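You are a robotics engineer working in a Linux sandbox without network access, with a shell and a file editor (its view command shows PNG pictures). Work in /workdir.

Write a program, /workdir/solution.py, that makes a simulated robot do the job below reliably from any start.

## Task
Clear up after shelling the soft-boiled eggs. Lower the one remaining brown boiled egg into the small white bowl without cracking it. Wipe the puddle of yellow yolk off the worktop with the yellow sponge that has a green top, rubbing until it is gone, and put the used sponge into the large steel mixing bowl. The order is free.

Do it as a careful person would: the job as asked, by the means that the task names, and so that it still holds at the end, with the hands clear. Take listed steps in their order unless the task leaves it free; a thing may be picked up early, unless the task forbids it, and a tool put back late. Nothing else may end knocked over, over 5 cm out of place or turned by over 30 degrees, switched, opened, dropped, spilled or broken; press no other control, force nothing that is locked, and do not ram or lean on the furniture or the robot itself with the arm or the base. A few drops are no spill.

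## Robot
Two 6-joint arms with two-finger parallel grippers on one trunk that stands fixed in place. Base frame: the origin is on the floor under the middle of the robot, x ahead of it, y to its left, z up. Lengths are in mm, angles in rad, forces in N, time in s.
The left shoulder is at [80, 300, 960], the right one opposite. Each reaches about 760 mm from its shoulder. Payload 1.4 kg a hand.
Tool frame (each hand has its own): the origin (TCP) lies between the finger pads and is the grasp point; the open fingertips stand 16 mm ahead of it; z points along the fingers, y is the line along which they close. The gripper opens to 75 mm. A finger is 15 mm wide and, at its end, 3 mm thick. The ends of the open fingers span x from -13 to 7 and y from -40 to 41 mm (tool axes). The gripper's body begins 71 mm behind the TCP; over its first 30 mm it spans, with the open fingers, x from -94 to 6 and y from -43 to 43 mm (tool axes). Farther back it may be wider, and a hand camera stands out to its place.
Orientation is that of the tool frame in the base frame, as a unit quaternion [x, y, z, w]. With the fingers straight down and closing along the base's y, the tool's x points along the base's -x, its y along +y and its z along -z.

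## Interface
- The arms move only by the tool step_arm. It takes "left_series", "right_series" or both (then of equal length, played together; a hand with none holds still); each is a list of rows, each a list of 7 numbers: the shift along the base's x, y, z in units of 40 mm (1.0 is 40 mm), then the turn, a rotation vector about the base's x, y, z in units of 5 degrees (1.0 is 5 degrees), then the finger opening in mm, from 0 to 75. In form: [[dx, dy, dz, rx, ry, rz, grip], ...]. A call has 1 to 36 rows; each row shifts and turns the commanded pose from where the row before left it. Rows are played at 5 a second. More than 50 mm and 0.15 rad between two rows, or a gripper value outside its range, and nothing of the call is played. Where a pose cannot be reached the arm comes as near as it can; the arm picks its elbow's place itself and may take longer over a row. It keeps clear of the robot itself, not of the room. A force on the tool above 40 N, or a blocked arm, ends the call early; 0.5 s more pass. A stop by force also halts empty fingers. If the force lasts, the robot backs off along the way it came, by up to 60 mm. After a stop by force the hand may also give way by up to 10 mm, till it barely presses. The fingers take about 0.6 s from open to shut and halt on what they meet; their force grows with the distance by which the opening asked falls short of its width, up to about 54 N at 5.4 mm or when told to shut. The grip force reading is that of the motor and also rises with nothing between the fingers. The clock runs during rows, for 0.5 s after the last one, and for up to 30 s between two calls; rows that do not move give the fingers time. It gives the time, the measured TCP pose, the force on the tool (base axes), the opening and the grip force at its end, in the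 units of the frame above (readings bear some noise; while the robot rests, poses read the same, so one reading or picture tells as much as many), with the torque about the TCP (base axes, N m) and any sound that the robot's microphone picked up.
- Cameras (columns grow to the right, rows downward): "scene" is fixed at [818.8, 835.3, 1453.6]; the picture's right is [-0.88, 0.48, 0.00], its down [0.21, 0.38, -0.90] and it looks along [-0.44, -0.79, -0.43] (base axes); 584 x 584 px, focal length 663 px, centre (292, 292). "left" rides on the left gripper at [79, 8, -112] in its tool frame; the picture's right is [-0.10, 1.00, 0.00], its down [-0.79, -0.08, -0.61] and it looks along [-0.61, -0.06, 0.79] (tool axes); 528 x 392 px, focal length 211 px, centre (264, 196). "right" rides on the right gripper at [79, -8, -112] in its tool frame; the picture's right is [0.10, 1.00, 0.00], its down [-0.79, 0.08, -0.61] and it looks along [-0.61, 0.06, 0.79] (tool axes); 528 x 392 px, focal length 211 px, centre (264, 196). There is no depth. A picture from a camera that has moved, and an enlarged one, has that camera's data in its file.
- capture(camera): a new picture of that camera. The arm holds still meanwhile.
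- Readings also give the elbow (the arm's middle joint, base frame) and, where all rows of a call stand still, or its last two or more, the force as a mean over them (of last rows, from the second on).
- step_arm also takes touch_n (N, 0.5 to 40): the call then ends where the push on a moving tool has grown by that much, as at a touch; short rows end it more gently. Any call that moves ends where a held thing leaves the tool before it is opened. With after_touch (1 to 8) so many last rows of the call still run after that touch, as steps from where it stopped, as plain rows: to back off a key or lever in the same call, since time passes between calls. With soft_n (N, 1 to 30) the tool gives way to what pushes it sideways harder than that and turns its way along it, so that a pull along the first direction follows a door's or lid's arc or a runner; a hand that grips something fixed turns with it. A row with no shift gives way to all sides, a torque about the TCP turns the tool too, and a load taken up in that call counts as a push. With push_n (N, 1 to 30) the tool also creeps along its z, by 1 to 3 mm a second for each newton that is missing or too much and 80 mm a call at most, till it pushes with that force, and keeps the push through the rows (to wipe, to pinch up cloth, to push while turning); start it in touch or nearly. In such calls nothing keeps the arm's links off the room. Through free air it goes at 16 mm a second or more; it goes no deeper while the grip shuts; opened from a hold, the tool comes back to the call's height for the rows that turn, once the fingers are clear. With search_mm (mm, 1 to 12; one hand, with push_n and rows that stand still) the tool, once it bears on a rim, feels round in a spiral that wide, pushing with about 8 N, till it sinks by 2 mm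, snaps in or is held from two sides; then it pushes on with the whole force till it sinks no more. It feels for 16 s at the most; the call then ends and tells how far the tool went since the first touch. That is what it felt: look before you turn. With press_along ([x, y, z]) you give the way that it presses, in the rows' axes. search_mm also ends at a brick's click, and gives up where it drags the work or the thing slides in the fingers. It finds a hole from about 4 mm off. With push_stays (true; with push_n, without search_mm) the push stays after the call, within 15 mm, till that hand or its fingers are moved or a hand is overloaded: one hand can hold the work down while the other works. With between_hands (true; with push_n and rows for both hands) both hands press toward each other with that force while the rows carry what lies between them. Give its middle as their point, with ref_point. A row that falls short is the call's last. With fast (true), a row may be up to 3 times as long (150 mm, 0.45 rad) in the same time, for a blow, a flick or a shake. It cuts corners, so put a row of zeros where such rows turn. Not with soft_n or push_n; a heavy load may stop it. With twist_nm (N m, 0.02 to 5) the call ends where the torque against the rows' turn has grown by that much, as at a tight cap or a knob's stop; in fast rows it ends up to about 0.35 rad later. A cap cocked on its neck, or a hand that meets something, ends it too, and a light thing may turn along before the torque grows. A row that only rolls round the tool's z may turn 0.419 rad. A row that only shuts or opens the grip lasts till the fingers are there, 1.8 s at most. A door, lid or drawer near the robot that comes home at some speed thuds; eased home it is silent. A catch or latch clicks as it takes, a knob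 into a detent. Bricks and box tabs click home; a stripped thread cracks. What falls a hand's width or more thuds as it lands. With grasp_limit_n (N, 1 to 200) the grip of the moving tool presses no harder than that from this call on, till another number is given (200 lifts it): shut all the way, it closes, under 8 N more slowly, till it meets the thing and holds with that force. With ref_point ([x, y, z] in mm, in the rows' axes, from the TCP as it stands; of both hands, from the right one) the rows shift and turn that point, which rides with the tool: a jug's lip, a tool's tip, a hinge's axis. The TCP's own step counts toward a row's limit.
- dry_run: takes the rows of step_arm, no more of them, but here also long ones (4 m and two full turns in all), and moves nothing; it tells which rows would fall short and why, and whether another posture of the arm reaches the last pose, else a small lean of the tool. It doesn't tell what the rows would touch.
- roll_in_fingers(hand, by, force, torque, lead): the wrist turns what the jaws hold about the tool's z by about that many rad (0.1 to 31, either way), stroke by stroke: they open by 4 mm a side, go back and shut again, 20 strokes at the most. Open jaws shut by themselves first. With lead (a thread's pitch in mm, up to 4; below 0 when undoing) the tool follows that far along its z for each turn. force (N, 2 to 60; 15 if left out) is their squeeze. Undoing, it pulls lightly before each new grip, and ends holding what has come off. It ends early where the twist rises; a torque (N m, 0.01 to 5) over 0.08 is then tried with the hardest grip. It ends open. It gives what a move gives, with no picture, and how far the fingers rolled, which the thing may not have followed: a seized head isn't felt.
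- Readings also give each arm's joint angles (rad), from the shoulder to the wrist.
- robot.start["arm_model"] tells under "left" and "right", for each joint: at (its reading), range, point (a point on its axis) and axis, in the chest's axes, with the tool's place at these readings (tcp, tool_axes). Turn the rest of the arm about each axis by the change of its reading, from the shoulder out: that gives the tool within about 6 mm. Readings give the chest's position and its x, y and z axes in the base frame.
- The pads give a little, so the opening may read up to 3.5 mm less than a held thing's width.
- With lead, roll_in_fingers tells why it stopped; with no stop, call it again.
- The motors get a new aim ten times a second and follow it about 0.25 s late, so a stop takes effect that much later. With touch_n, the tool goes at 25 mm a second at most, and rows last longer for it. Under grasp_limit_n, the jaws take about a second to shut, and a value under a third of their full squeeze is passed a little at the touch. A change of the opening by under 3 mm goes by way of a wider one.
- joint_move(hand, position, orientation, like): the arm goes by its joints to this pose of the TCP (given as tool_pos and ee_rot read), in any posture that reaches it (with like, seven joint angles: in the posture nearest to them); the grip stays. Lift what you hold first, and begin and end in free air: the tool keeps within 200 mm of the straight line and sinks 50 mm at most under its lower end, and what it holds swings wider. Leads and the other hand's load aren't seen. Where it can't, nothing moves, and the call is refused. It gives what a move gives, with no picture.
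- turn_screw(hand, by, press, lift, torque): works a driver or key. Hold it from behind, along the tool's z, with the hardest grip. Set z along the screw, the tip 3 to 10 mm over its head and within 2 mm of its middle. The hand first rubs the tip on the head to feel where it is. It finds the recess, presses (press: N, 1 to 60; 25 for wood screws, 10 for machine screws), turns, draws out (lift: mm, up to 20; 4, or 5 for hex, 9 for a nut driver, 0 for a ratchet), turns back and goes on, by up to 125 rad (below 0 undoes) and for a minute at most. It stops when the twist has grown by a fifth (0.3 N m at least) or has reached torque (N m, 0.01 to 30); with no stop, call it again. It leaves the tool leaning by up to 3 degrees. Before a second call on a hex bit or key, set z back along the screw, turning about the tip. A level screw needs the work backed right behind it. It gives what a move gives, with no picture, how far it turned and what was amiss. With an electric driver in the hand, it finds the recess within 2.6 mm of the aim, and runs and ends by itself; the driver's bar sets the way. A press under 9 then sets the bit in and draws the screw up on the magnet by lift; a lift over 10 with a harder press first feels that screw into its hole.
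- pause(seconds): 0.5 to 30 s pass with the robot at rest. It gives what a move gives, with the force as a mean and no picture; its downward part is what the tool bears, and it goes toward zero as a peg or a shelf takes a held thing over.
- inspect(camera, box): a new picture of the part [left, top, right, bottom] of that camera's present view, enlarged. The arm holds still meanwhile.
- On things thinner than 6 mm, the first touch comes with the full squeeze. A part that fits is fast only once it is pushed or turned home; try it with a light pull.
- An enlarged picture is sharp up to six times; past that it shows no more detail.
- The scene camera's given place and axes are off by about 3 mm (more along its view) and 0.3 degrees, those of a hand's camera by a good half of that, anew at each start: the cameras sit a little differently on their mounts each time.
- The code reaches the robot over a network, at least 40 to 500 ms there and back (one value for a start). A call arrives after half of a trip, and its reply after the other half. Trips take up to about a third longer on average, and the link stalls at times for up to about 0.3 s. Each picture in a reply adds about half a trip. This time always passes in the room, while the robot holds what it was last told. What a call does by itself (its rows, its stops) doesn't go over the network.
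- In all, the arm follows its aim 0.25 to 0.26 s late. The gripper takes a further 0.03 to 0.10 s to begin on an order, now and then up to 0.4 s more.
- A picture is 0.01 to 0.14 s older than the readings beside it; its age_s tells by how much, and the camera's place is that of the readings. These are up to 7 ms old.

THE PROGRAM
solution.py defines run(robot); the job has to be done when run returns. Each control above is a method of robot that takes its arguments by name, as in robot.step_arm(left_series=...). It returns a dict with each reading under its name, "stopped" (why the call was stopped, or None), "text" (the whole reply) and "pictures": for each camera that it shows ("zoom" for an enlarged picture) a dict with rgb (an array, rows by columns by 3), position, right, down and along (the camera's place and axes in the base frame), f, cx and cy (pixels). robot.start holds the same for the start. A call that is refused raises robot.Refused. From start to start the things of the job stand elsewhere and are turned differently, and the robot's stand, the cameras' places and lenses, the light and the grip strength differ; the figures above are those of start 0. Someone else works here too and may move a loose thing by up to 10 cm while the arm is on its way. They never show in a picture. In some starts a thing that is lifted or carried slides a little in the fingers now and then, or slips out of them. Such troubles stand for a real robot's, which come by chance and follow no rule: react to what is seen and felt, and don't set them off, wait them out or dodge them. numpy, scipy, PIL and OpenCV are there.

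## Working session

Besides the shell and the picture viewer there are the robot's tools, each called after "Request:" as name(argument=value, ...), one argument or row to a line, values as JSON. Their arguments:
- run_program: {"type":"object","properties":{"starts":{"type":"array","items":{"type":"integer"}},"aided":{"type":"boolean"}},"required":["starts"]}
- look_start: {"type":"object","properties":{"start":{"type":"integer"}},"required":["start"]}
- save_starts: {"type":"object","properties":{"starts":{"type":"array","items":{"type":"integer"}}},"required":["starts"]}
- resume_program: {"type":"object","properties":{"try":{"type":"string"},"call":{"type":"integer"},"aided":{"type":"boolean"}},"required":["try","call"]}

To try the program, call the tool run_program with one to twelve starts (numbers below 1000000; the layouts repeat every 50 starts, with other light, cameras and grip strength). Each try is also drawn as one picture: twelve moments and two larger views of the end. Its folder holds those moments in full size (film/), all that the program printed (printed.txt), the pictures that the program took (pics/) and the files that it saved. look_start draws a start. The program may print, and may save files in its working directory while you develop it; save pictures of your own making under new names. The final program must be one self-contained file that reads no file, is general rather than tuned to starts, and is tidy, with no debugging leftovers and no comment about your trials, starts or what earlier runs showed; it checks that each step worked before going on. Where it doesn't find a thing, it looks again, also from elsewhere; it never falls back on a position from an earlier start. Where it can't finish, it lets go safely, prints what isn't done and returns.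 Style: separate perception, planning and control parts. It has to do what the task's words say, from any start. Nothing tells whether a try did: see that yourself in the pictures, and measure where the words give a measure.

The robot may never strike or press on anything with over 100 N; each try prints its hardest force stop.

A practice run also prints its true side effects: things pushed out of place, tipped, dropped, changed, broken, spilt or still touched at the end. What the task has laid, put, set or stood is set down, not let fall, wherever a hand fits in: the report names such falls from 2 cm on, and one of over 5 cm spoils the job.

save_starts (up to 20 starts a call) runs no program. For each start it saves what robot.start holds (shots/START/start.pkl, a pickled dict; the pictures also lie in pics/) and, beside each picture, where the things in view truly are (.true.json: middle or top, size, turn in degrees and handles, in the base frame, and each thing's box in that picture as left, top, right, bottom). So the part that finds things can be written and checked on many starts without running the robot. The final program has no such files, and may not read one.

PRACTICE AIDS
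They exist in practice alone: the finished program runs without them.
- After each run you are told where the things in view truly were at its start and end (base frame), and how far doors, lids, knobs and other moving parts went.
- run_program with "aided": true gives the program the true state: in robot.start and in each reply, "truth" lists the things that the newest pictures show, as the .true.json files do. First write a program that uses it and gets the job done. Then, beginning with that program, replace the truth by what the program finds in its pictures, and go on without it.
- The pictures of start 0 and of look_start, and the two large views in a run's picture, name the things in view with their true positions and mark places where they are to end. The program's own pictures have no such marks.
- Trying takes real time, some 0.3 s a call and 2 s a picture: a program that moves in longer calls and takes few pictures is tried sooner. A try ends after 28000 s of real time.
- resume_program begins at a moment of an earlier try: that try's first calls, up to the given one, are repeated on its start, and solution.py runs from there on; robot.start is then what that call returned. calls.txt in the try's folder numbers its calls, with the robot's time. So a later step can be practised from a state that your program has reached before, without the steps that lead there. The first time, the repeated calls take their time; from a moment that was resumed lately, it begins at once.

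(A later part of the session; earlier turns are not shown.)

```bash
cd /workdir && wc -l src/* && cat src/0_head.py src/1_perc.py
```

```text
   99 src/0_head.py
  325 src/1_perc.py
  360 src/2_plan.py
  518 src/3_ctl.py
   56 src/9_dev.py
 1358 total
"""Clear up after shelling the eggs.

The left hand lowers the egg into the white bowl. The right hand wipes up the yolk
with the sponge and sets the sponge down in the steel bowl.

Lengths are in mm and in the base frame. A pose is a pair of the TCP's place and a
matrix whose columns are the tool's axes.
"""
import itertools
import math
from dataclasses import dataclass

import cv2
import numpy as np
from scipy.ndimage import map_coordinates
from scipy.optimize import least_squares
from scipy.spatial.transform import Rotation

# ======================================================================================
# The things of the job, and geometry
# ======================================================================================

WORKTOP = 900.0
WORK_AREA = np.array([[270.0, -640.0], [860.0, 640.0]])
EGG_HALF = np.array([28.5, 21.7, 21.7])
SPONGE_HALF = np.array([48.0, 33.0, 16.0])
SCOURER = 9.5  # thickness of the sponge's green layer


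@dataclass(frozen=True)
class BowlShape:
    """A bowl: its wall as (radius, height) from the middle to the rim, and its lip's width."""
    name: str
    wall: tuple
    lip: float

    @property
    def radius(self):
        return self.wall[-1][0]

    @property
    def height(self):
        return self.wall[-1][1]


WHITE_BOWL = BowlShape("white bowl", ((0, 6), (28, 6), (46, 16), (61, 32), (71, 51), (75, 67)), 4.0)
STEEL_BOWL = BowlShape("steel bowl", ((0, 1), (45, 1), (68, 19), (87, 43), (99, 72), (103, 97), (110, 99)), 7.0)


@dataclass
class Thing:
    """Where a thing lies: its middle, and its axes (length, width, height) as columns."""
    centre: np.ndarray
    axes: np.ndarray

    @property
    def yaw(self):
        return math.degrees(math.atan2(self.axes[1, 0], self.axes[0, 0]))


X, Y, UP = np.eye(3)


def unit(v):
    return v / np.maximum(np.linalg.norm(v, axis=-1, keepdims=True), 1e-9)


def rotation(vector):
    return Rotation.from_rotvec(vector).as_matrix()


def rotation_vector(matrix):
    return Rotation.from_matrix(matrix).as_rotvec()


def about(axis, radians):
    return rotation(np.multiply.outer(radians, axis))


def yawed(degrees):
    return about(UP, np.radians(degrees))


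def wrap(angle, period):
    return (angle + period / 2) % period - period / 2


def flat_distance(a, b):
    return np.linalg.norm((np.asarray(a) - b)[..., :2], axis=-1)


def grid(*values):
    return np.array(list(itertools.product(*values)), float)


def in_work_area(point):
    return np.all((point[..., :2] > WORK_AREA[0]) & (point[..., :2] < WORK_AREA[1]), axis=-1)


# ======================================================================================
# Perception
# ======================================================================================

class View:
    """A picture with its camera's geometry and two colour measures that ignore brightness."""

    def __init__(self, picture):
        self.rgb = np.ascontiguousarray(picture["rgb"], dtype=np.uint8)
        self.origin = np.array(picture["position"], float)
        self.axes = np.array([picture[key] for key in ("right", "down", "along")], float)
        self.focal = float(picture["f"])
        self.middle = np.array([picture["cx"], picture["cy"]]) - 0.5
        self.size = np.array(self.rgb.shape[1::-1])
        smooth = cv2.GaussianBlur(self.rgb.astype(np.float32) / 255, (0, 0), 0.7)
        self.value = smooth.max(axis=2)
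        scale = np.maximum(self.value, 0.15)
        self.redness = (smooth[..., 0] - smooth[..., 1]) / scale
        self.yellowness = (smooth[..., 1] - smooth[..., 2]) / scale

    def turn(self, matrix, pivot):
        self.origin = pivot + matrix @ (self.origin - pivot)
        self.axes = self.axes @ matrix.T

    def project(self, points):
        local = (points - self.origin) @ self.axes.T
        return local[..., :2] / np.maximum(local[..., 2:], 1.0) * self.focal + self.middle

    def rays(self, pixels):
        return unit((pixels - self.middle) / self.focal @ self.axes[:2] + self.axes[2])

    def on_level(self, pixels, height):
        rays = self.rays(pixels)
        return self.origin + rays * (height - self.origin[2]) / np.minimum(rays[..., 2:], -1e-3)

    def box_round(self, points):
        """Left, top, right and bottom of the part of the picture that shows these points."""
        pixels = self.project(points).clip(0, self.size)
        return [int(edge) for edge in (*pixels.min(axis=0), *pixels.max(axis=0))]

    def shows(self, pixels, border=0):
        return np.all((pixels >= border) & (pixels <= self.size - 1 - border), axis=-1)


def egg_colour(view):
    return ((view.redness > 0.21) & (view.yellowness > 0.06) & (view.yellowness < 0.42)
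            & (view.redness + view.yellowness > 0.42))


def yolk_colour(view):
    return (view.redness > 0.13) & (view.yellowness > 0.44) & (view.redness + view.yellowness > 0.66)


def green_colour(view):
    return (view.redness < -0.1) & (view.yellowness > 0.02)


def blobs(mask, least, opening=3):
    """The connected patches of a mask, the largest first, each as a mask."""
    mask = mask.astype(np.uint8)
    if opening:
        mask = cv2.morphologyEx(mask, cv2.MORPH_OPEN, disc(opening))
    count, labels, stats, _ = cv2.connectedComponentsWithStats(mask)
    order = sorted(range(1, count), key=lambda i: -stats[i, cv2.CC_STAT_AREA])
    return [labels == i for i in order[:40] if stats[i, cv2.CC_STAT_AREA] >= least]


def disc(size):
    return cv2.getStructuringElement(cv2.MORPH_ELLIPSE, (size, size))


def grown(mask, pixels):
    return cv2.dilate(mask.astype(np.uint8), disc(2 * pixels + 1)) > 0


def pixels_of(mask):
    return np.argwhere(mask)[:, ::-1].astype(float)


# ---- Convex things, by their outline

BEARINGS = about(UP, np.linspace(0, 2 * math.pi, 48, endpoint=False))[:, :2, 0]


def outline(pixels):
    """How far a set of pixels extends along each bearing."""
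    return (pixels @ BEARINGS.T).max(axis=0)


def egg_surface():
    along, around = grid(np.linspace(0, math.pi, 21), np.linspace(0, 2 * math.pi, 28, endpoint=False)).T
    girth = np.sin(along) * (1 - 0.1 * np.cos(along))
    return np.column_stack([np.cos(along), girth * np.cos(around), girth * np.sin(around)]) * EGG_HALF


def sponge_surface(low, high, corner=8.0, edge=2.0):
    """The rounded corners of the sponge's slice between two heights."""
    points = []
    for sx, sy, angle in grid((-1, 1), (-1, 1), np.linspace(0, math.pi / 2, 5)):
        for z, radius in ((low, corner - edge), (low + edge, corner), (high - edge, corner), (high, corner - edge)):
            points.append([sx * (SPONGE_HALF[0] - corner + radius * math.cos(angle)),
                           sy * (SPONGE_HALF[1] - corner + radius * math.sin(angle)), z])
    return np.array(points)


EGG_SURFACE = egg_surface()
SPONGE_SURFACE = sponge_surface(-SPONGE_HALF[2], SPONGE_HALF[2])
SCOURER_SURFACE = sponge_surface(SPONGE_HALF[2] - SCOURER, SPONGE_HALF[2])


def fit_outline(view, parts, height, rest=np.eye(3), yaws=(0, 45, 90, 135), lean=1.0):
    """Fit a body that rests with its middle at about this height to (mask, surface) pairs.

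    Gives the thing and the misfit in mm. Where the picture's border cuts an outline,
    that stretch is left out. `lean` is how many degrees the body may easily lean.
    """
    seen = []
    for mask, surface in parts:
        pixels = pixels_of(mask)
        whole = view.shows(pixels[(pixels @ BEARINGS.T).argmax(axis=0)], 2)
        seen.append((outline(pixels) + 0.3, whole, surface @ rest.T))
    if seen[0][1].mean() < 0.5:
        return None, math.inf
    pixels = pixels_of(parts[0][0])
    ray = view.rays(pixels.mean(axis=0))
    spread = np.linalg.norm(view.rays(pixels) - ray, axis=1).max()
    middle = seen[0][2].mean(axis=0)
    distance = 0.85 * np.linalg.norm(seen[0][2] - middle, axis=1).max() / spread
    start = view.origin + ray * distance - middle
    mm_per_pixel = distance * (ray @ view.axes[2]) ** 1.5 / view.focal
    noise = 1.2 + 0.8 / mm_per_pixel

    def axes(v):
        return rotation(np.radians([v[4], v[5], 0.0])) @ yawed(v[3])

    def gaps(v):
        turned = axes(v).T
        return np.concatenate([(outline(view.project(surface @ turned + v[:3])) - extent)[whole]
                               for extent, whole, surface in seen])

    def residuals(v):
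        ratio = gaps(v) / noise
        return np.concatenate([ratio / (1 + ratio ** 2) ** 0.25, [(v[2] - height) / 3.0], v[4:] / lean])

    best = min((least_squares(residuals, [*start, yaw, 0.0, 0.0], max_nfev=30, ftol=1e-3) for yaw in yaws),
               key=lambda fit: fit.cost).x
    misfit = np.abs(gaps(best)).mean() * mm_per_pixel + max(abs(best[2] - height) - 10, 0) / 8
    return Thing(best[:3], axes(best) @ rest), misfit


def may_lie_on_worktop(view, mask, height, reach):
    """Whether a patch fits a thing at this height that extends over (least, most) from its middle."""
    pixels = pixels_of(mask)
    ray = view.rays(pixels.mean(axis=0))
    spread = np.linalg.norm(view.rays(pixels) - ray, axis=1).max()
    places = view.origin + np.outer(np.linspace(*reach, 40) / spread, ray)
    return np.any(in_work_area(places) & (np.abs(places[:, 2] - height) < 22))


def egg_patches(view):
    yolk = grown(yolk_colour(view), 1)
    tint = view.redness + 0.5 * view.yellowness  # strong on the shaded side
    glow = tint * view.value  # strong on the lit side
    for rough in blobs(egg_colour(view) & ~yolk, 50, opening=5):
        near = grown(rough, 2 + int(0.1 * math.sqrt(rough.sum())))
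        around = grown(near, 3) & ~near
        shaded, lit = (measure > 0.5 * (np.percentile(measure[rough], 60) + max(np.median(measure[around]), floor))
                       for measure, floor in ((tint, 0.2), (glow, 0.1)))
        yield from blobs(near & (shaded | lit) & ~yolk, 50, opening=5)[:1]


def find_egg(view, level=WORKTOP, tolerance=4.5):
    height = level + EGG_HALF[2] - 1
    fits = [fit_outline(view, [(mask, EGG_SURFACE)], height, yaws=(20, 110, 200, 290), lean=0.3)
            for mask in egg_patches(view) if may_lie_on_worktop(view, mask, height, (18, 33))]
    egg, misfit = min(fits, key=lambda fit: fit[1], default=(None, math.inf))
    note('egg misfit', misfit)  #DEV
    return egg if misfit < tolerance else None


def find_sponge(view, level=WORKTOP, tolerance=4.5):
    height = level + SPONGE_HALF[2]
    fits = [fit_outline(view, [(mask, SCOURER_SURFACE)], height, lean=1.5)
            for mask in blobs(green_colour(view), 80) if may_lie_on_worktop(view, mask, height + 12, (28, 66))]
    sponge, misfit = min(fits, key=lambda fit: fit[1], default=(None, math.inf))
    note('sponge misfit', misfit)  #DEV
    return sponge if misfit < tolerance else None


# ---- Yolk, by its colour

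def covered_by(view, thing, surface, margin):
    """The part of the picture that a thing covers, when enlarged by the margin."""
    points = (surface + margin * np.sign(surface)) @ thing.axes.T + thing.centre
    mask = np.zeros(view.value.shape, np.uint8)
    if np.all((points - view.origin) @ view.axes[2] > 10):
        cv2.fillConvexPoly(mask, cv2.convexHull(view.project(points).astype(np.int32)), 1)
    return mask > 0


def find_puddle(view, level=WORKTOP, sponge=None):
    """The middle of the largest patch of wet yolk on the worktop."""
    mask = yolk_colour(view) & (view.value > 0.5)
    if sponge is not None:
        mask &= ~covered_by(view, sponge, SPONGE_SURFACE, 6)
    for patch in blobs(mask, 25):
        points = view.on_level(pixels_of(patch), level + 2)
        middle, radius = cv2.minEnclosingCircle(points[:, :2].astype(np.float32))
        if np.all(in_work_area(points)) and 9 < radius < 70:
            return np.array([*middle, level])
    return None


def find_smears(view, around, radius, sponge):
    """The spots near a place on the worktop that bear yolk, one for each square mm, and the share seen."""
    steps = np.arange(-radius, radius + 1.0)
    spots = around + grid(steps, steps, [0]).reshape(len(steps), len(steps), 3)
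    pixels = view.project(spots)

    def from_above(image):
        return map_coordinates(image.astype(np.float32), [pixels[..., 1], pixels[..., 0]], order=1)

    inside = flat_distance(spots, around) <= radius
    seen = inside & view.shows(pixels) & (from_above(covered_by(view, sponge, SPONGE_SURFACE, 8)) == 0)
    if not seen.any():
        return spots[seen], 0.0
    red, yellow = (image - np.median(image[seen]) for image in map(from_above, (view.redness, view.yellowness)))
    stained = seen & (red > 0.07) & (yellow > 0.06) & (red + yellow > 0.19)
    stained = cv2.morphologyEx(stained.astype(np.uint8), cv2.MORPH_OPEN, np.ones((2, 2))) > 0
    return spots[stained], seen.sum() / inside.sum()


# ---- Bowls, by the edges of their rim and wall

class Edges:
    """Tells how well the edges of a picture run along given curves."""

    def __init__(self, view, blur):
        self.view = view
        grey = np.log(view.rgb.astype(np.float32).mean(axis=2) + 25)
        grey = cv2.GaussianBlur(grey, (0, 0), 0.8)
        dv, du = np.gradient(grey)
        strength = du ** 2 + dv ** 2
        weight = 1 / (strength + 0.035 * np.sqrt(strength) + 1e-5)
        self.fields = [cv2.GaussianBlur(field * weight, (0, 0), blur) for field in (du ** 2 - dv ** 2, 2 * du * dv)]

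    def along(self, points, tangents):
        """From 1 on a sharp edge along the curve, over 0 on a blank, to -1 on one across it."""
        pixels = self.view.project(points)
        u, v = np.moveaxis(unit(self.view.project(points + tangents) - pixels), -1, 0)
        cos, sin = (map_coordinates(field, [pixels[..., 1], pixels[..., 0]], order=1) for field in self.fields)
        return cos * (v ** 2 - u ** 2) - sin * 2 * u * v


def bowl_score(edges, shape, feet, count):
    """How well the picture shows this bowl standing at each of these places."""
    ring = about(UP, np.linspace(0, 2 * math.pi, count, endpoint=False))
    top = feet[:, None] + UP * shape.height
    outer, inner = (edges.along(top + ring[:, :, 0] * radius, ring[:, :, 1]).mean(axis=1)
                    for radius in (shape.radius, shape.radius - shape.lip))
    radii, heights = np.array(shape.wall[1:]).T
    z = np.linspace(0.25, 0.85, 7) * shape.height
    r = np.interp(z, heights, radii)
    slope = np.gradient(r, z)
    to_camera = edges.view.origin - feet
    cosine = (r - slope * (z - to_camera[:, 2:])) / np.linalg.norm(to_camera[:, :2], axis=1, keepdims=True)
    flanks = 0.0
    for side in (-1, 1):
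        angle = np.arctan2(to_camera[:, 1:2], to_camera[:, :1]) + side * np.arccos(np.clip(cosine, -1, 1))
        points = feet[:, None] + np.stack([r * np.cos(angle), r * np.sin(angle), z + 0 * angle], axis=-1)
        flanks += (edges.along(points, unit(np.gradient(points, axis=1))) * (cosine < 1)).mean(axis=1)
    return 0.5 * outer + 0.25 * inner + 0.125 * flanks


def find_bowl(view, shape, level=WORKTOP, near=None, slack=0.0, least=0.25):
    """The middle of the bowl's foot. `slack` is how far its height may differ from the level."""
    low, high = WORK_AREA if near is None else (near[:2] - 140, near[:2] + 140)
    feet = grid(np.arange(low[0], high[0], 6), np.arange(low[1], high[1], 6), [level])
    feet = feet[view.shows(view.project(feet + UP * shape.height), -20)]
    if not len(feet):
        return None
    rough = bowl_score(Edges(view, 2.2), shape, feet, 36)
    edges, found = Edges(view, 0.7), []
    for _ in range(5):
        foot = feet[rough.argmax()]
        rough[flat_distance(feet, foot) < 20] = -1
        for step in (3.0, 1.5, 0.6):
            steps = np.arange(-4, 5) * step
            tries = foot + grid(steps, steps, steps if slack else [0])
            tries = tries[np.abs(tries[:, 2] - level) <= slack]
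            scores = bowl_score(edges, shape, tries, 90)
            foot = tries[scores.argmax()]
        found.append((scores.max(), foot))
    score, foot = max(found, key=lambda entry: entry[0])
    note(shape.name, score, max([s for s, f in found if flat_distance(f, foot) > 25], default=0))  #DEV
    return foot if score > least else None


def share_in_bowl(view, mask, shape, foot):
    """How much of a bowl's mouth a colour mask fills."""
    rim = foot + UP * shape.height + yawed(np.arange(0, 360, 10))[:, :, 0] * (shape.radius - shape.lip)
    mouth = np.zeros(mask.shape, np.uint8)
    cv2.fillConvexPoly(mouth, cv2.convexHull(view.project(rim).clip(-9000, 9000).astype(np.int32)), 1)
    return (mask & (mouth > 0)).sum() / max(mouth.sum(), 1)


# ---- The room's straight edges, which show how a hand's camera is truly turned

GRIPPER_IN_PICTURE = np.array([(0.39, 0.38), (0.62, 0.38), (0.85, 0.64), (0.85, 0.74), (0.69, 1.0),
                               (0.31, 1.0), (0.15, 0.74), (0.15, 0.64)], np.float32)


def straight_edges(view):
    """For each straight edge in a hand's picture, the normal of its plane of sight and a weight."""
    grey = cv2.createCLAHE(3.0, (4, 4)).apply(cv2.cvtColor(view.rgb, cv2.COLOR_RGB2GRAY))
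    lines = cv2.createLineSegmentDetector().detect(grey)[0]
    ends = np.zeros((0, 2, 2)) if lines is None else lines.reshape(-1, 2, 2).astype(float)
    length = np.linalg.norm(ends[:, 0] - ends[:, 1], axis=1)
    clear = np.array([cv2.pointPolygonTest(GRIPPER_IN_PICTURE, tuple(middle), False) < 0
                      for middle in ends.mean(axis=1) / view.size], bool)
    keep = clear & (length > 14)
    rays = view.rays(ends[keep])
    return unit(np.cross(rays[:, 0], rays[:, 1])), np.minimum(length[keep], 60) / 30
```

```bash
cd /workdir && cat src/2_plan.py
```

```text
# ======================================================================================
# Planning
# ======================================================================================

OPEN = 75.0
NUDGE_OPENING = 32.0
EGG_IN_TOOL = np.array([-1.0, 0.0, 6.5])  # near the fingertips, so that the egg meets the bowl before they do
SPONGE_GRIP_HEIGHT = 14.0  # of the TCP over the sponge's middle: the fingertips stay off the worktop


def tool_axes(heading, tilt, roll=0.0):
    """Fingers leaning from straight down toward a heading, then rolled; all in degrees."""
    return yawed(heading) @ about(Y, -np.radians(tilt)) @ np.diag([-1.0, 1.0, -1.0]) @ yawed(roll)


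def angle_between(a, b):
    return np.degrees(np.linalg.norm(rotation_vector(a @ np.swapaxes(b, -1, -2)), axis=-1))


class ArmModel:
    """An arm's kinematics, with the joint offsets by which the hand differs from its readings.

    Joints: base, shoulder, elbow, wrist pitch, wrist yaw, roll.
    """
    SHOULDER, UPPER, FORE, LINK, ELBOW_BEND = 20.0, 264.0, 252.3, 74.0, 0.240
    WRIST = np.array([-44.0, 0.0, -166.5])
    LONGEST, EASY = 513.0, 490.0  # from the shoulder to the wrist's pitch joint
    LOW = np.array([-1.5, -1.2, 0.0, -1.5, -1.45, -2.0])
    HIGH = np.array([1.5, 2.0, 2.9, 1.5, 1.45, 2.0])

    def __init__(self, base):
        self.base = base
        self.offsets = np.zeros(4)
        self.sightings = []

    def bearing(self, point):
        return math.degrees(math.atan2(point[1] - self.base[1], point[0] - self.base[0]))

    def offset_axes(self, place, axes):
        """The axes of the base, of the three pitch joints, of the yaw and of the roll."""
        pitch = unit(np.cross(UP, place + axes @ self.WRIST - self.base))
        roll = axes[..., 2] + 0 * pitch
        return np.stack([UP + 0 * pitch, pitch, unit(np.cross(pitch, roll)), roll], axis=-1)

    def true_axes(self, place, read):
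        return rotation(self.offset_axes(place, read) @ self.offsets) @ read

    def read_axes(self, place, true):
        read = true
        for _ in range(3):
            read = rotation(-self.offset_axes(place, read) @ self.offsets) @ true
        return read

    def calibrate(self, place, read, normals, weights):
        """Find the offsets that make the room's edges, as seen so far, run along the base's axes."""
        axes = self.offset_axes(place, read)
        if len(normals) < 30:
            return
        if not self.sightings:
            turns = np.radians(grid(*[np.arange(-10, 10.1, 1.25)] * 3))
            votes = np.exp(-(np.abs(rotation(turns) @ normals.T).min(axis=1) / 0.018) ** 2) @ weights
            self.offsets = np.linalg.pinv(axes) @ turns[votes.argmax()]
        self.sightings.append((axes, normals, weights))

        def residuals(offsets):
            skews = [np.abs(n @ rotation(a @ offsets).T).min(axis=1) * w / 0.012 for a, n, w in self.sightings]
            skews = np.concatenate(skews)
            return np.concatenate([skews / np.sqrt(1 + skews ** 2), offsets / 0.04])

        self.offsets = least_squares(residuals, self.offsets, x_scale=0.01, max_nfev=30).x

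    def inverse(self, place, read):
        """Joint angles, and the stretch that the pose asks of the arm."""
        wrist = place + read @ self.WRIST - self.base
        base = np.arctan2(wrist[..., 1], wrist[..., 0])
        local = about(UP, -base) @ read
        pitch = np.arctan2(local[..., 0, 2], local[..., 2, 2]) % (2 * math.pi)
        yaw = np.arcsin(np.clip(local[..., 1, 2], -1, 1))
        roll = np.arctan2(local[..., 1, 0], local[..., 1, 1])
        out = np.linalg.norm(wrist[..., :2], axis=-1) - self.SHOULDER - self.LINK * np.sin(pitch)
        up = wrist[..., 2] - self.LINK * np.cos(pitch)
        stretch = np.hypot(out, up)
        elbow = np.arccos((np.clip(stretch, 50, self.LONGEST) ** 2 - self.UPPER ** 2 - self.FORE ** 2)
                          / (2 * self.UPPER * self.FORE))
        shoulder = np.arctan2(out, up) - np.arctan2(self.FORE * np.sin(elbow), self.UPPER + self.FORE * np.cos(elbow))
        elbow = elbow + self.ELBOW_BEND
        return np.stack([base, shoulder, elbow, pitch - shoulder - elbow, yaw, roll], axis=-1), stretch

    def forward(self, joints):
        base, shoulder, elbow, bend, yaw, roll = np.moveaxis(joints, -1, 0)
        pitch = shoulder + elbow + bend
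        links = ((self.UPPER, shoulder), (self.FORE, shoulder + elbow - self.ELBOW_BEND), (self.LINK, pitch))
        out = self.SHOULDER + sum(length * np.sin(angle) for length, angle in links)
        up = sum(length * np.cos(angle) for length, angle in links)
        read = about(UP, base) @ about(Y, pitch) @ about(X, -yaw) @ about(UP, roll)
        return self.base + np.stack([out * np.cos(base), out * np.sin(base), up], axis=-1) - read @ self.WRIST, read

    def nearest(self, place, true):
        """The pose itself or, where the arm cannot take it, one near it that it can."""
        joints, _ = self.inverse(place, self.read_axes(place, true))
        place, read = self.forward(np.clip(joints, self.LOW, self.HIGH))
        return place, self.true_axes(place, read)

    def strain(self, place, true):
        """0 for an easy pose, about 5 at the end of the reach or of a joint's range, steeply more beyond."""
        joints, stretch = self.inverse(place, self.read_axes(place, true))
        room = np.minimum(joints - self.LOW, self.HIGH - joints).min(axis=-1)
        tight = np.maximum((stretch - self.EASY) / (self.LONGEST - self.EASY), 1 - room / 0.15).clip(0)
        return 5 * tight ** 2 + 100 * (tight - 1).clip(0)


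def hand_points(opening):
    """Points on the hand, in the tool frame: those of the fingers' ends, and all the others."""
    def fingers(heights):
        points = []
        for z in heights:
            back = np.interp(z, (-57, -40, -20, 0, 16), (-94, -48, -27, -15, -8))
            thick = np.interp(z, (-57, 0, 16), (26, 5, 3))
            sides = np.outer((-1, 1), (opening / 2, opening / 2 + thick)).ravel()
            points.append(grid(np.linspace(back, 6, 2 + int(-back / 25)), sides, [z]))
        return np.vstack(points)

    plate = grid((-94, -60, -25, 6), np.linspace(-43, 43, 5), (-72, -89))
    ring = yawed(np.arange(0, 360, 45))[:, :, 0] * 29
    housing = np.vstack([ring + (-44, 0, z) for z in (-103, -118, -140, -165, -190)])
    stalk = grid(np.linspace(-15, 75, 10), (-7, 7), (-4, 4))
    stalk[:, 2] += -123.5 + 0.09 * stalk[:, 0]
    camera = grid((-11, 11), (-19, 0, 19), (-11, 11)) @ about(Y, -0.65).T + (86, 0, -120)
    return fingers((16, 4, -8)), np.vstack([fingers((-20, -32, -44, -57, -69)), plate, housing, stalk, camera])


def placed(points, place, axes):
    """Points of the tool frame in the base frame, for one pose or many."""
    return points @ np.swapaxes(axes, -1, -2) + place[..., None, :]


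def gap_to_bowl(points, shape, foot, hollow=False):
    """Distance from a bowl's wall, below 0 inside it; with `hollow`, the plain distance."""
    spot = np.stack([flat_distance(points, foot), points[..., 2] - foot[2]], axis=-1)
    wall = np.array(shape.wall if hollow else shape.wall + ((0, shape.height),), float)
    gap = np.inf
    for a, b in zip(wall, wall[1:]):
        along = ((spot - a) @ (b - a) / ((b - a) @ (b - a))).clip(0, 1)
        gap = np.minimum(gap, np.linalg.norm(spot - a - along[..., None] * (b - a), axis=-1))
    inside = (height_over_bowl(points, shape, foot) > 0) & (spot[..., 1] < shape.height)
    return gap if hollow else np.where(inside, -gap, gap)


def height_over_bowl(points, shape, foot):
    return points[..., 2] - foot[2] - np.interp(flat_distance(points, foot), *np.array(shape.wall).T)


class Worktop:
    """What is known of the things on the worktop."""

    def __init__(self):
        self.bowls = {}
        self.egg = None
        self.sponge = None
        self.yolk = None

    def gap(self, points, skip=None):
        """The least distance of these points from all things but `skip`."""
        gaps = [np.full(points.shape[:-1], 500.0)]
        gaps += [gap_to_bowl(points, shape, foot) for shape, foot in self.bowls.items() if shape is not skip]
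        if self.egg is not None and self.egg is not skip:
            gaps.append(np.linalg.norm(points - self.egg.centre, axis=-1) - EGG_HALF[0])
        if self.sponge is not None and self.sponge is not skip:
            gaps.append((np.abs((points - self.sponge.centre) @ self.sponge.axes) - SPONGE_HALF).max(axis=-1))
        return np.min(gaps, axis=0).min(axis=-1)


def crowding(gap, wanted):
    """0 with the wanted gap, 5 with half of it, 20 at a touch."""
    return 20 * (1 - gap / wanted).clip(0) ** 2


def pose_cost(model, worktop, place, axes, opening, target):
    """How awkward poses are in which the fingers work on `target`."""
    place = place + 0 * axes[..., 0]
    cost = model.strain(place, axes)
    likely = cost < cost.min() + 40
    tips, rest = (placed(points, place[likely], axes[likely]) for points in hand_points(opening))
    cost[likely] += (crowding(np.minimum(worktop.gap(tips, target), worktop.gap(rest, target)), 32)
                     + crowding(rest[..., 2].min(axis=-1) - WORKTOP, 24))
    cost[~likely] += 100
    return cost


def straight(start, end, step=35.0, turn=6.0):
    """Evenly spaced poses after `start`, up to `end`."""
    count = max(1, math.ceil(np.linalg.norm(end[0] - start[0]) / step), math.ceil(angle_between(start[1], end[1]) / turn))
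    share = np.arange(1, count + 1)[:, None] / count
    return start[0] + share * (end[0] - start[0]), rotation(share * rotation_vector(end[1] @ start[1].T)) @ start[1]


def plan_route(model, worktop, start, end, body):
    """Poses that lead from `start` to `end` and keep the points of `body` off the things."""
    def detours(pose):
        inward = unit((model.base - pose[0]) * (1, 1, 0))
        return [model.nearest(pose[0] + UP * up + inward * back, pose[1])
                for up, back in ((0, 0), (45, 0), (95, 0), (150, 40), (0, 50), (70, 70), (140, 130))]

    def cost(a, b):
        length = np.linalg.norm(b[0] - a[0])
        points = placed(body, *model.nearest(*straight(a, b, step=15)))
        tight = crowding(worktop.gap(points), 35) + crowding(points[..., 2].min(axis=-1) - WORKTOP, 25)
        return tight.mean() * (length + 2 * angle_between(a[1], b[1])) / 15 + length / 40

    firsts = [(cost(start, pose), pose) for pose in detours(start)]
    lasts = [(cost(pose, end), pose) for pose in detours(end)]
    (_, first), (_, last) = min(itertools.product(firsts, lasts),
                                key=lambda pair: pair[0][0] + cost(pair[0][1], pair[1][1]) + pair[1][0])
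    return [first, last, end]


def backed_off(pose, distance):
    """A pose from which the open fingers can slide down round what lies at `pose`."""
    place, axes = pose
    return place + unit(0.6 * UP - axes[:, 2]) * distance, axes


def plan_look(model, target, height, before):
    """A pose this high over the worktop, and short of the target, with the fingers pointing at it."""
    heading = model.bearing(target)
    place = np.array([*target[:2], WORKTOP + height]) - yawed(heading)[:, 0] * before
    tilts = np.arange(14.0, 60.0, 2.0)
    axes = tool_axes(heading, tilts)
    cost = model.strain(place, axes) + np.abs(tilts - 0.85 * math.degrees(math.atan2(before, height))) / 10
    return model.nearest(place, axes[cost.argmin()])


def plan_egg_grasp(model, worktop, present):
    """A grip as nearly across the egg as the reach allows: narrow fingers fit best into the bowl."""
    egg = worktop.egg
    swing, tilt = grid(np.arange(-80, 81, 4), np.arange(14, 55, 3)).T
    axes = tool_axes(model.bearing(egg.centre) + swing, tilt)
    place = egg.centre - axes @ EGG_IN_TOOL
    lengthwise = axes[..., 1] @ egg.axes[:, 0]
    cost = (pose_cost(model, worktop, place, axes, OPEN, egg) + 8 * lengthwise ** 2 + (swing / 45) ** 2
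            + ((tilt - 26) / 15) ** 2 + angle_between(axes, present) / 60)
    best = cost.argmin()
    note('egg grasp', swing[best], tilt[best], cost[best])  #DEV
    return (place[best], axes[best]), cost[best]


def plan_sponge_grasp(model, worktop, sponge):
    """A grip across the sponge's width in which it can also be rubbed flat over the yolk."""
    end, tilt, behind = grid((0, 180), np.arange(20, 53, 2), (3, 10, 17, 24)).T
    ahead = yawed(sponge.yaw + end)[..., 0]
    axes = tool_axes(sponge.yaw + end, tilt)
    place = sponge.centre + UP * SPONGE_GRIP_HEIGHT - ahead * behind[:, None]
    heading = model.bearing(worktop.yolk)
    wiping = worktop.yolk + UP * 25 + np.outer(25 - behind, yawed(heading)[:, 0])
    wiping = model.strain(wiping, tool_axes(heading, tilt))
    awkward = pose_cost(model, worktop, place, axes, OPEN, worktop.sponge)
    cost = awkward + np.minimum(wiping, 5 + wiping / 10) + ((tilt - 28) / 20) ** 2 + (behind / 14) ** 2
    best = cost.argmin()
    return (place[best], axes[best]), cost[best] - (cost - awkward).min()


def plan_nudge(model, worktop):
    """How the fingertips, pressed on the sponge's top, can slide and turn it to where it can be gripped.

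    Gives the opening, the tool's axes at the start, the shift and the turn in degrees.
    """
    sponge = worktop.sponge
    swings = np.arange(-75.0, 76.0, 15.0)
    styles = [(tilt, 0) for tilt in (25, 35, 44, 52)] + list(itertools.product((55, 63, 70), (-80, 80)))
    tilt, roll = np.repeat(np.array(styles, float), len(swings), axis=0).T
    swing = np.tile(swings, len(styles))
    axes = tool_axes(model.bearing(sponge.centre) + swing, tilt, roll)

    def press_cost(centre):
        cost = (swing / 60) ** 2 + (tilt / 60) ** 2
        for opening, group in ((NUDGE_OPENING, roll == 0), (0.0, roll != 0)):
            place, _ = pressing_pose(centre, axes[group])
            cost[group] += pose_cost(model, worktop, place, axes[group], opening, sponge)
        return cost.reshape(len(styles), len(swings))

    first, options = press_cost(sponge.centre), []
    spare = max(sponge.centre[0] - worktop.yolk[0], 0.0)  # the worktop surely reaches as near as the yolk
    for pull, aside in grid(np.linspace(0, spare, 1 + round(spare / 30)), (-40, 0, 40)):
        shift = np.array([-pull, aside, 0.0])
        centre = sponge.centre + shift
        last = press_cost(centre)
        tight = (crowding(worktop.gap(centre[None], sponge) - 54, 20)
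                 + crowding(flat_distance(centre, worktop.yolk) - 65, 35))
        for steps in range(-6, 7):
            turn = 15.0 * steps
            _, grasp = plan_sponge_grasp(model, worktop, Thing(centre, yawed(sponge.yaw + turn)))
            skew = wrap(sponge.yaw + turn - model.bearing(centre), 180)
            outcome = (min(2 * grasp, 25 + flat_distance(centre, model.base) / 10) + (skew / 25) ** 2 * (grasp < 12)
                       + tight + np.linalg.norm(shift) / 40 + abs(turn) / 60)
            for style, index in np.ndindex(first.shape):
                if 0 <= index + steps < len(swings) and (steps == 0 or styles[style][1] == 0) and (pull or steps):
                    options.append((outcome + first[style, index] + last[style, index + steps], style, index, shift, turn))
    cost, style, index, shift, turn = min(options, key=lambda option: option[0])
    note('nudge', cost, styles[style], swings[index], shift, turn)  #DEV
    return (0.0 if styles[style][1] else NUDGE_OPENING), axes[style * len(swings) + index], shift, turn


def pressing_pose(centre, axes):
    """The pose in which the fingertips touch the middle of the sponge's top."""
    return centre + UP * (SPONGE_HALF[2] + 4) - axes @ np.array([-1.0, 0.0, 14.0]), axes


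def plan_strokes(spots, along, count):
    """Where to land the sponge, one stroke after another, so that it covers the most yolk that is left.

    The sponge takes up what lies under it but pushes aside what its edge meets, so it
    is lifted between strokes, and each stroke is short and runs along its length.
    """
    axes = np.column_stack([along, np.cross(UP, along)])
    cells, amounts = np.unique(np.round(spots @ axes / 4) * 4, axis=0, return_counts=True)
    amounts = np.sqrt(amounts)
    places = grid(*(np.arange(low - 12, high + 13, 4) for low, high in zip(cells.min(axis=0), cells.max(axis=0))))
    offsets = (places[:, None] - cells) / (40, 22)
    cover = np.exp(-(offsets ** 6 + 0.15 * offsets ** 2).sum(axis=-1))
    novelty, chosen = np.ones(len(places)), []
    for _ in range(count):
        best = (cover @ amounts * novelty).argmax()
        amounts *= 1 - 0.7 * cover[best]
        novelty[np.abs(places - places[best])[:, 1] < 6] *= 0.85
        chosen.append(axes @ places[best])
    return chosen


def plan_set_down(model, worktop, shape, load, opening, fragility):
    """How to bring `load` (points in the tool frame) lowest into a bowl with the hand clear of the rim.

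    `fragility` weighs each mm that the load would sink when let go. Gives the pose over the bowl
    and the pose in it.
    """
    foot = worktop.bowls[shape]
    heading = model.bearing(foot)
    outward = yawed(heading)[:, 0]
    tips, rest = hand_points(opening)
    swing, tilt, ahead = grid((-24, 0, 24), np.arange(0, 61, 2), np.arange(-24, 25, 4)).T
    axes = tool_axes(heading + swing, tilt)
    place = foot + np.outer(ahead, outward) - axes @ load.mean(axis=0)
    place[:, 2] -= np.minimum(*(height_over_bowl(placed(points, place, axes), shape, foot).min(axis=-1) - margin
                                for points, margin in ((load, 0), (tips, 7))))
    heights = placed(load, place, axes)[..., 2]
    over = place + np.outer(foot[2] + shape.height + 28 - heights.min(axis=-1), UP - 0.1 * outward)
    middle = heights.mean(axis=-1)
    cost = (model.strain(place, axes) + 0.2 * model.strain(over - 15 * outward, axes)
            + ((middle - middle.min()) * fragility) ** 2 + (swing / 20) ** 2 + (ahead * fragility / 3) ** 2)
    likely = np.argsort(cost)[:400]
    gap = np.inf
    for share in (0.0, 0.15, 0.3, 0.5, 0.75):
        points = placed(rest, *model.nearest(place[likely] + share * (over - place)[likely], axes[likely]))
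        gap = np.minimum(gap, gap_to_bowl(points, shape, foot, hollow=True).min(axis=-1))
        gap = np.minimum(gap, np.minimum(worktop.gap(points, shape), points[..., 2].min(axis=-1) - WORKTOP))
    choice = (cost[likely] + 1.5 * crowding(gap, 17)).argmin()
    best = likely[choice]
    note('set down', swing[best], tilt[best], 'ahead', ahead[best], 'middle', middle[best], middle.min(), 'gap', gap[choice], 'cost', cost[best])  #DEV
    return model.nearest(over[best], axes[best]), (place[best], axes[best])
```

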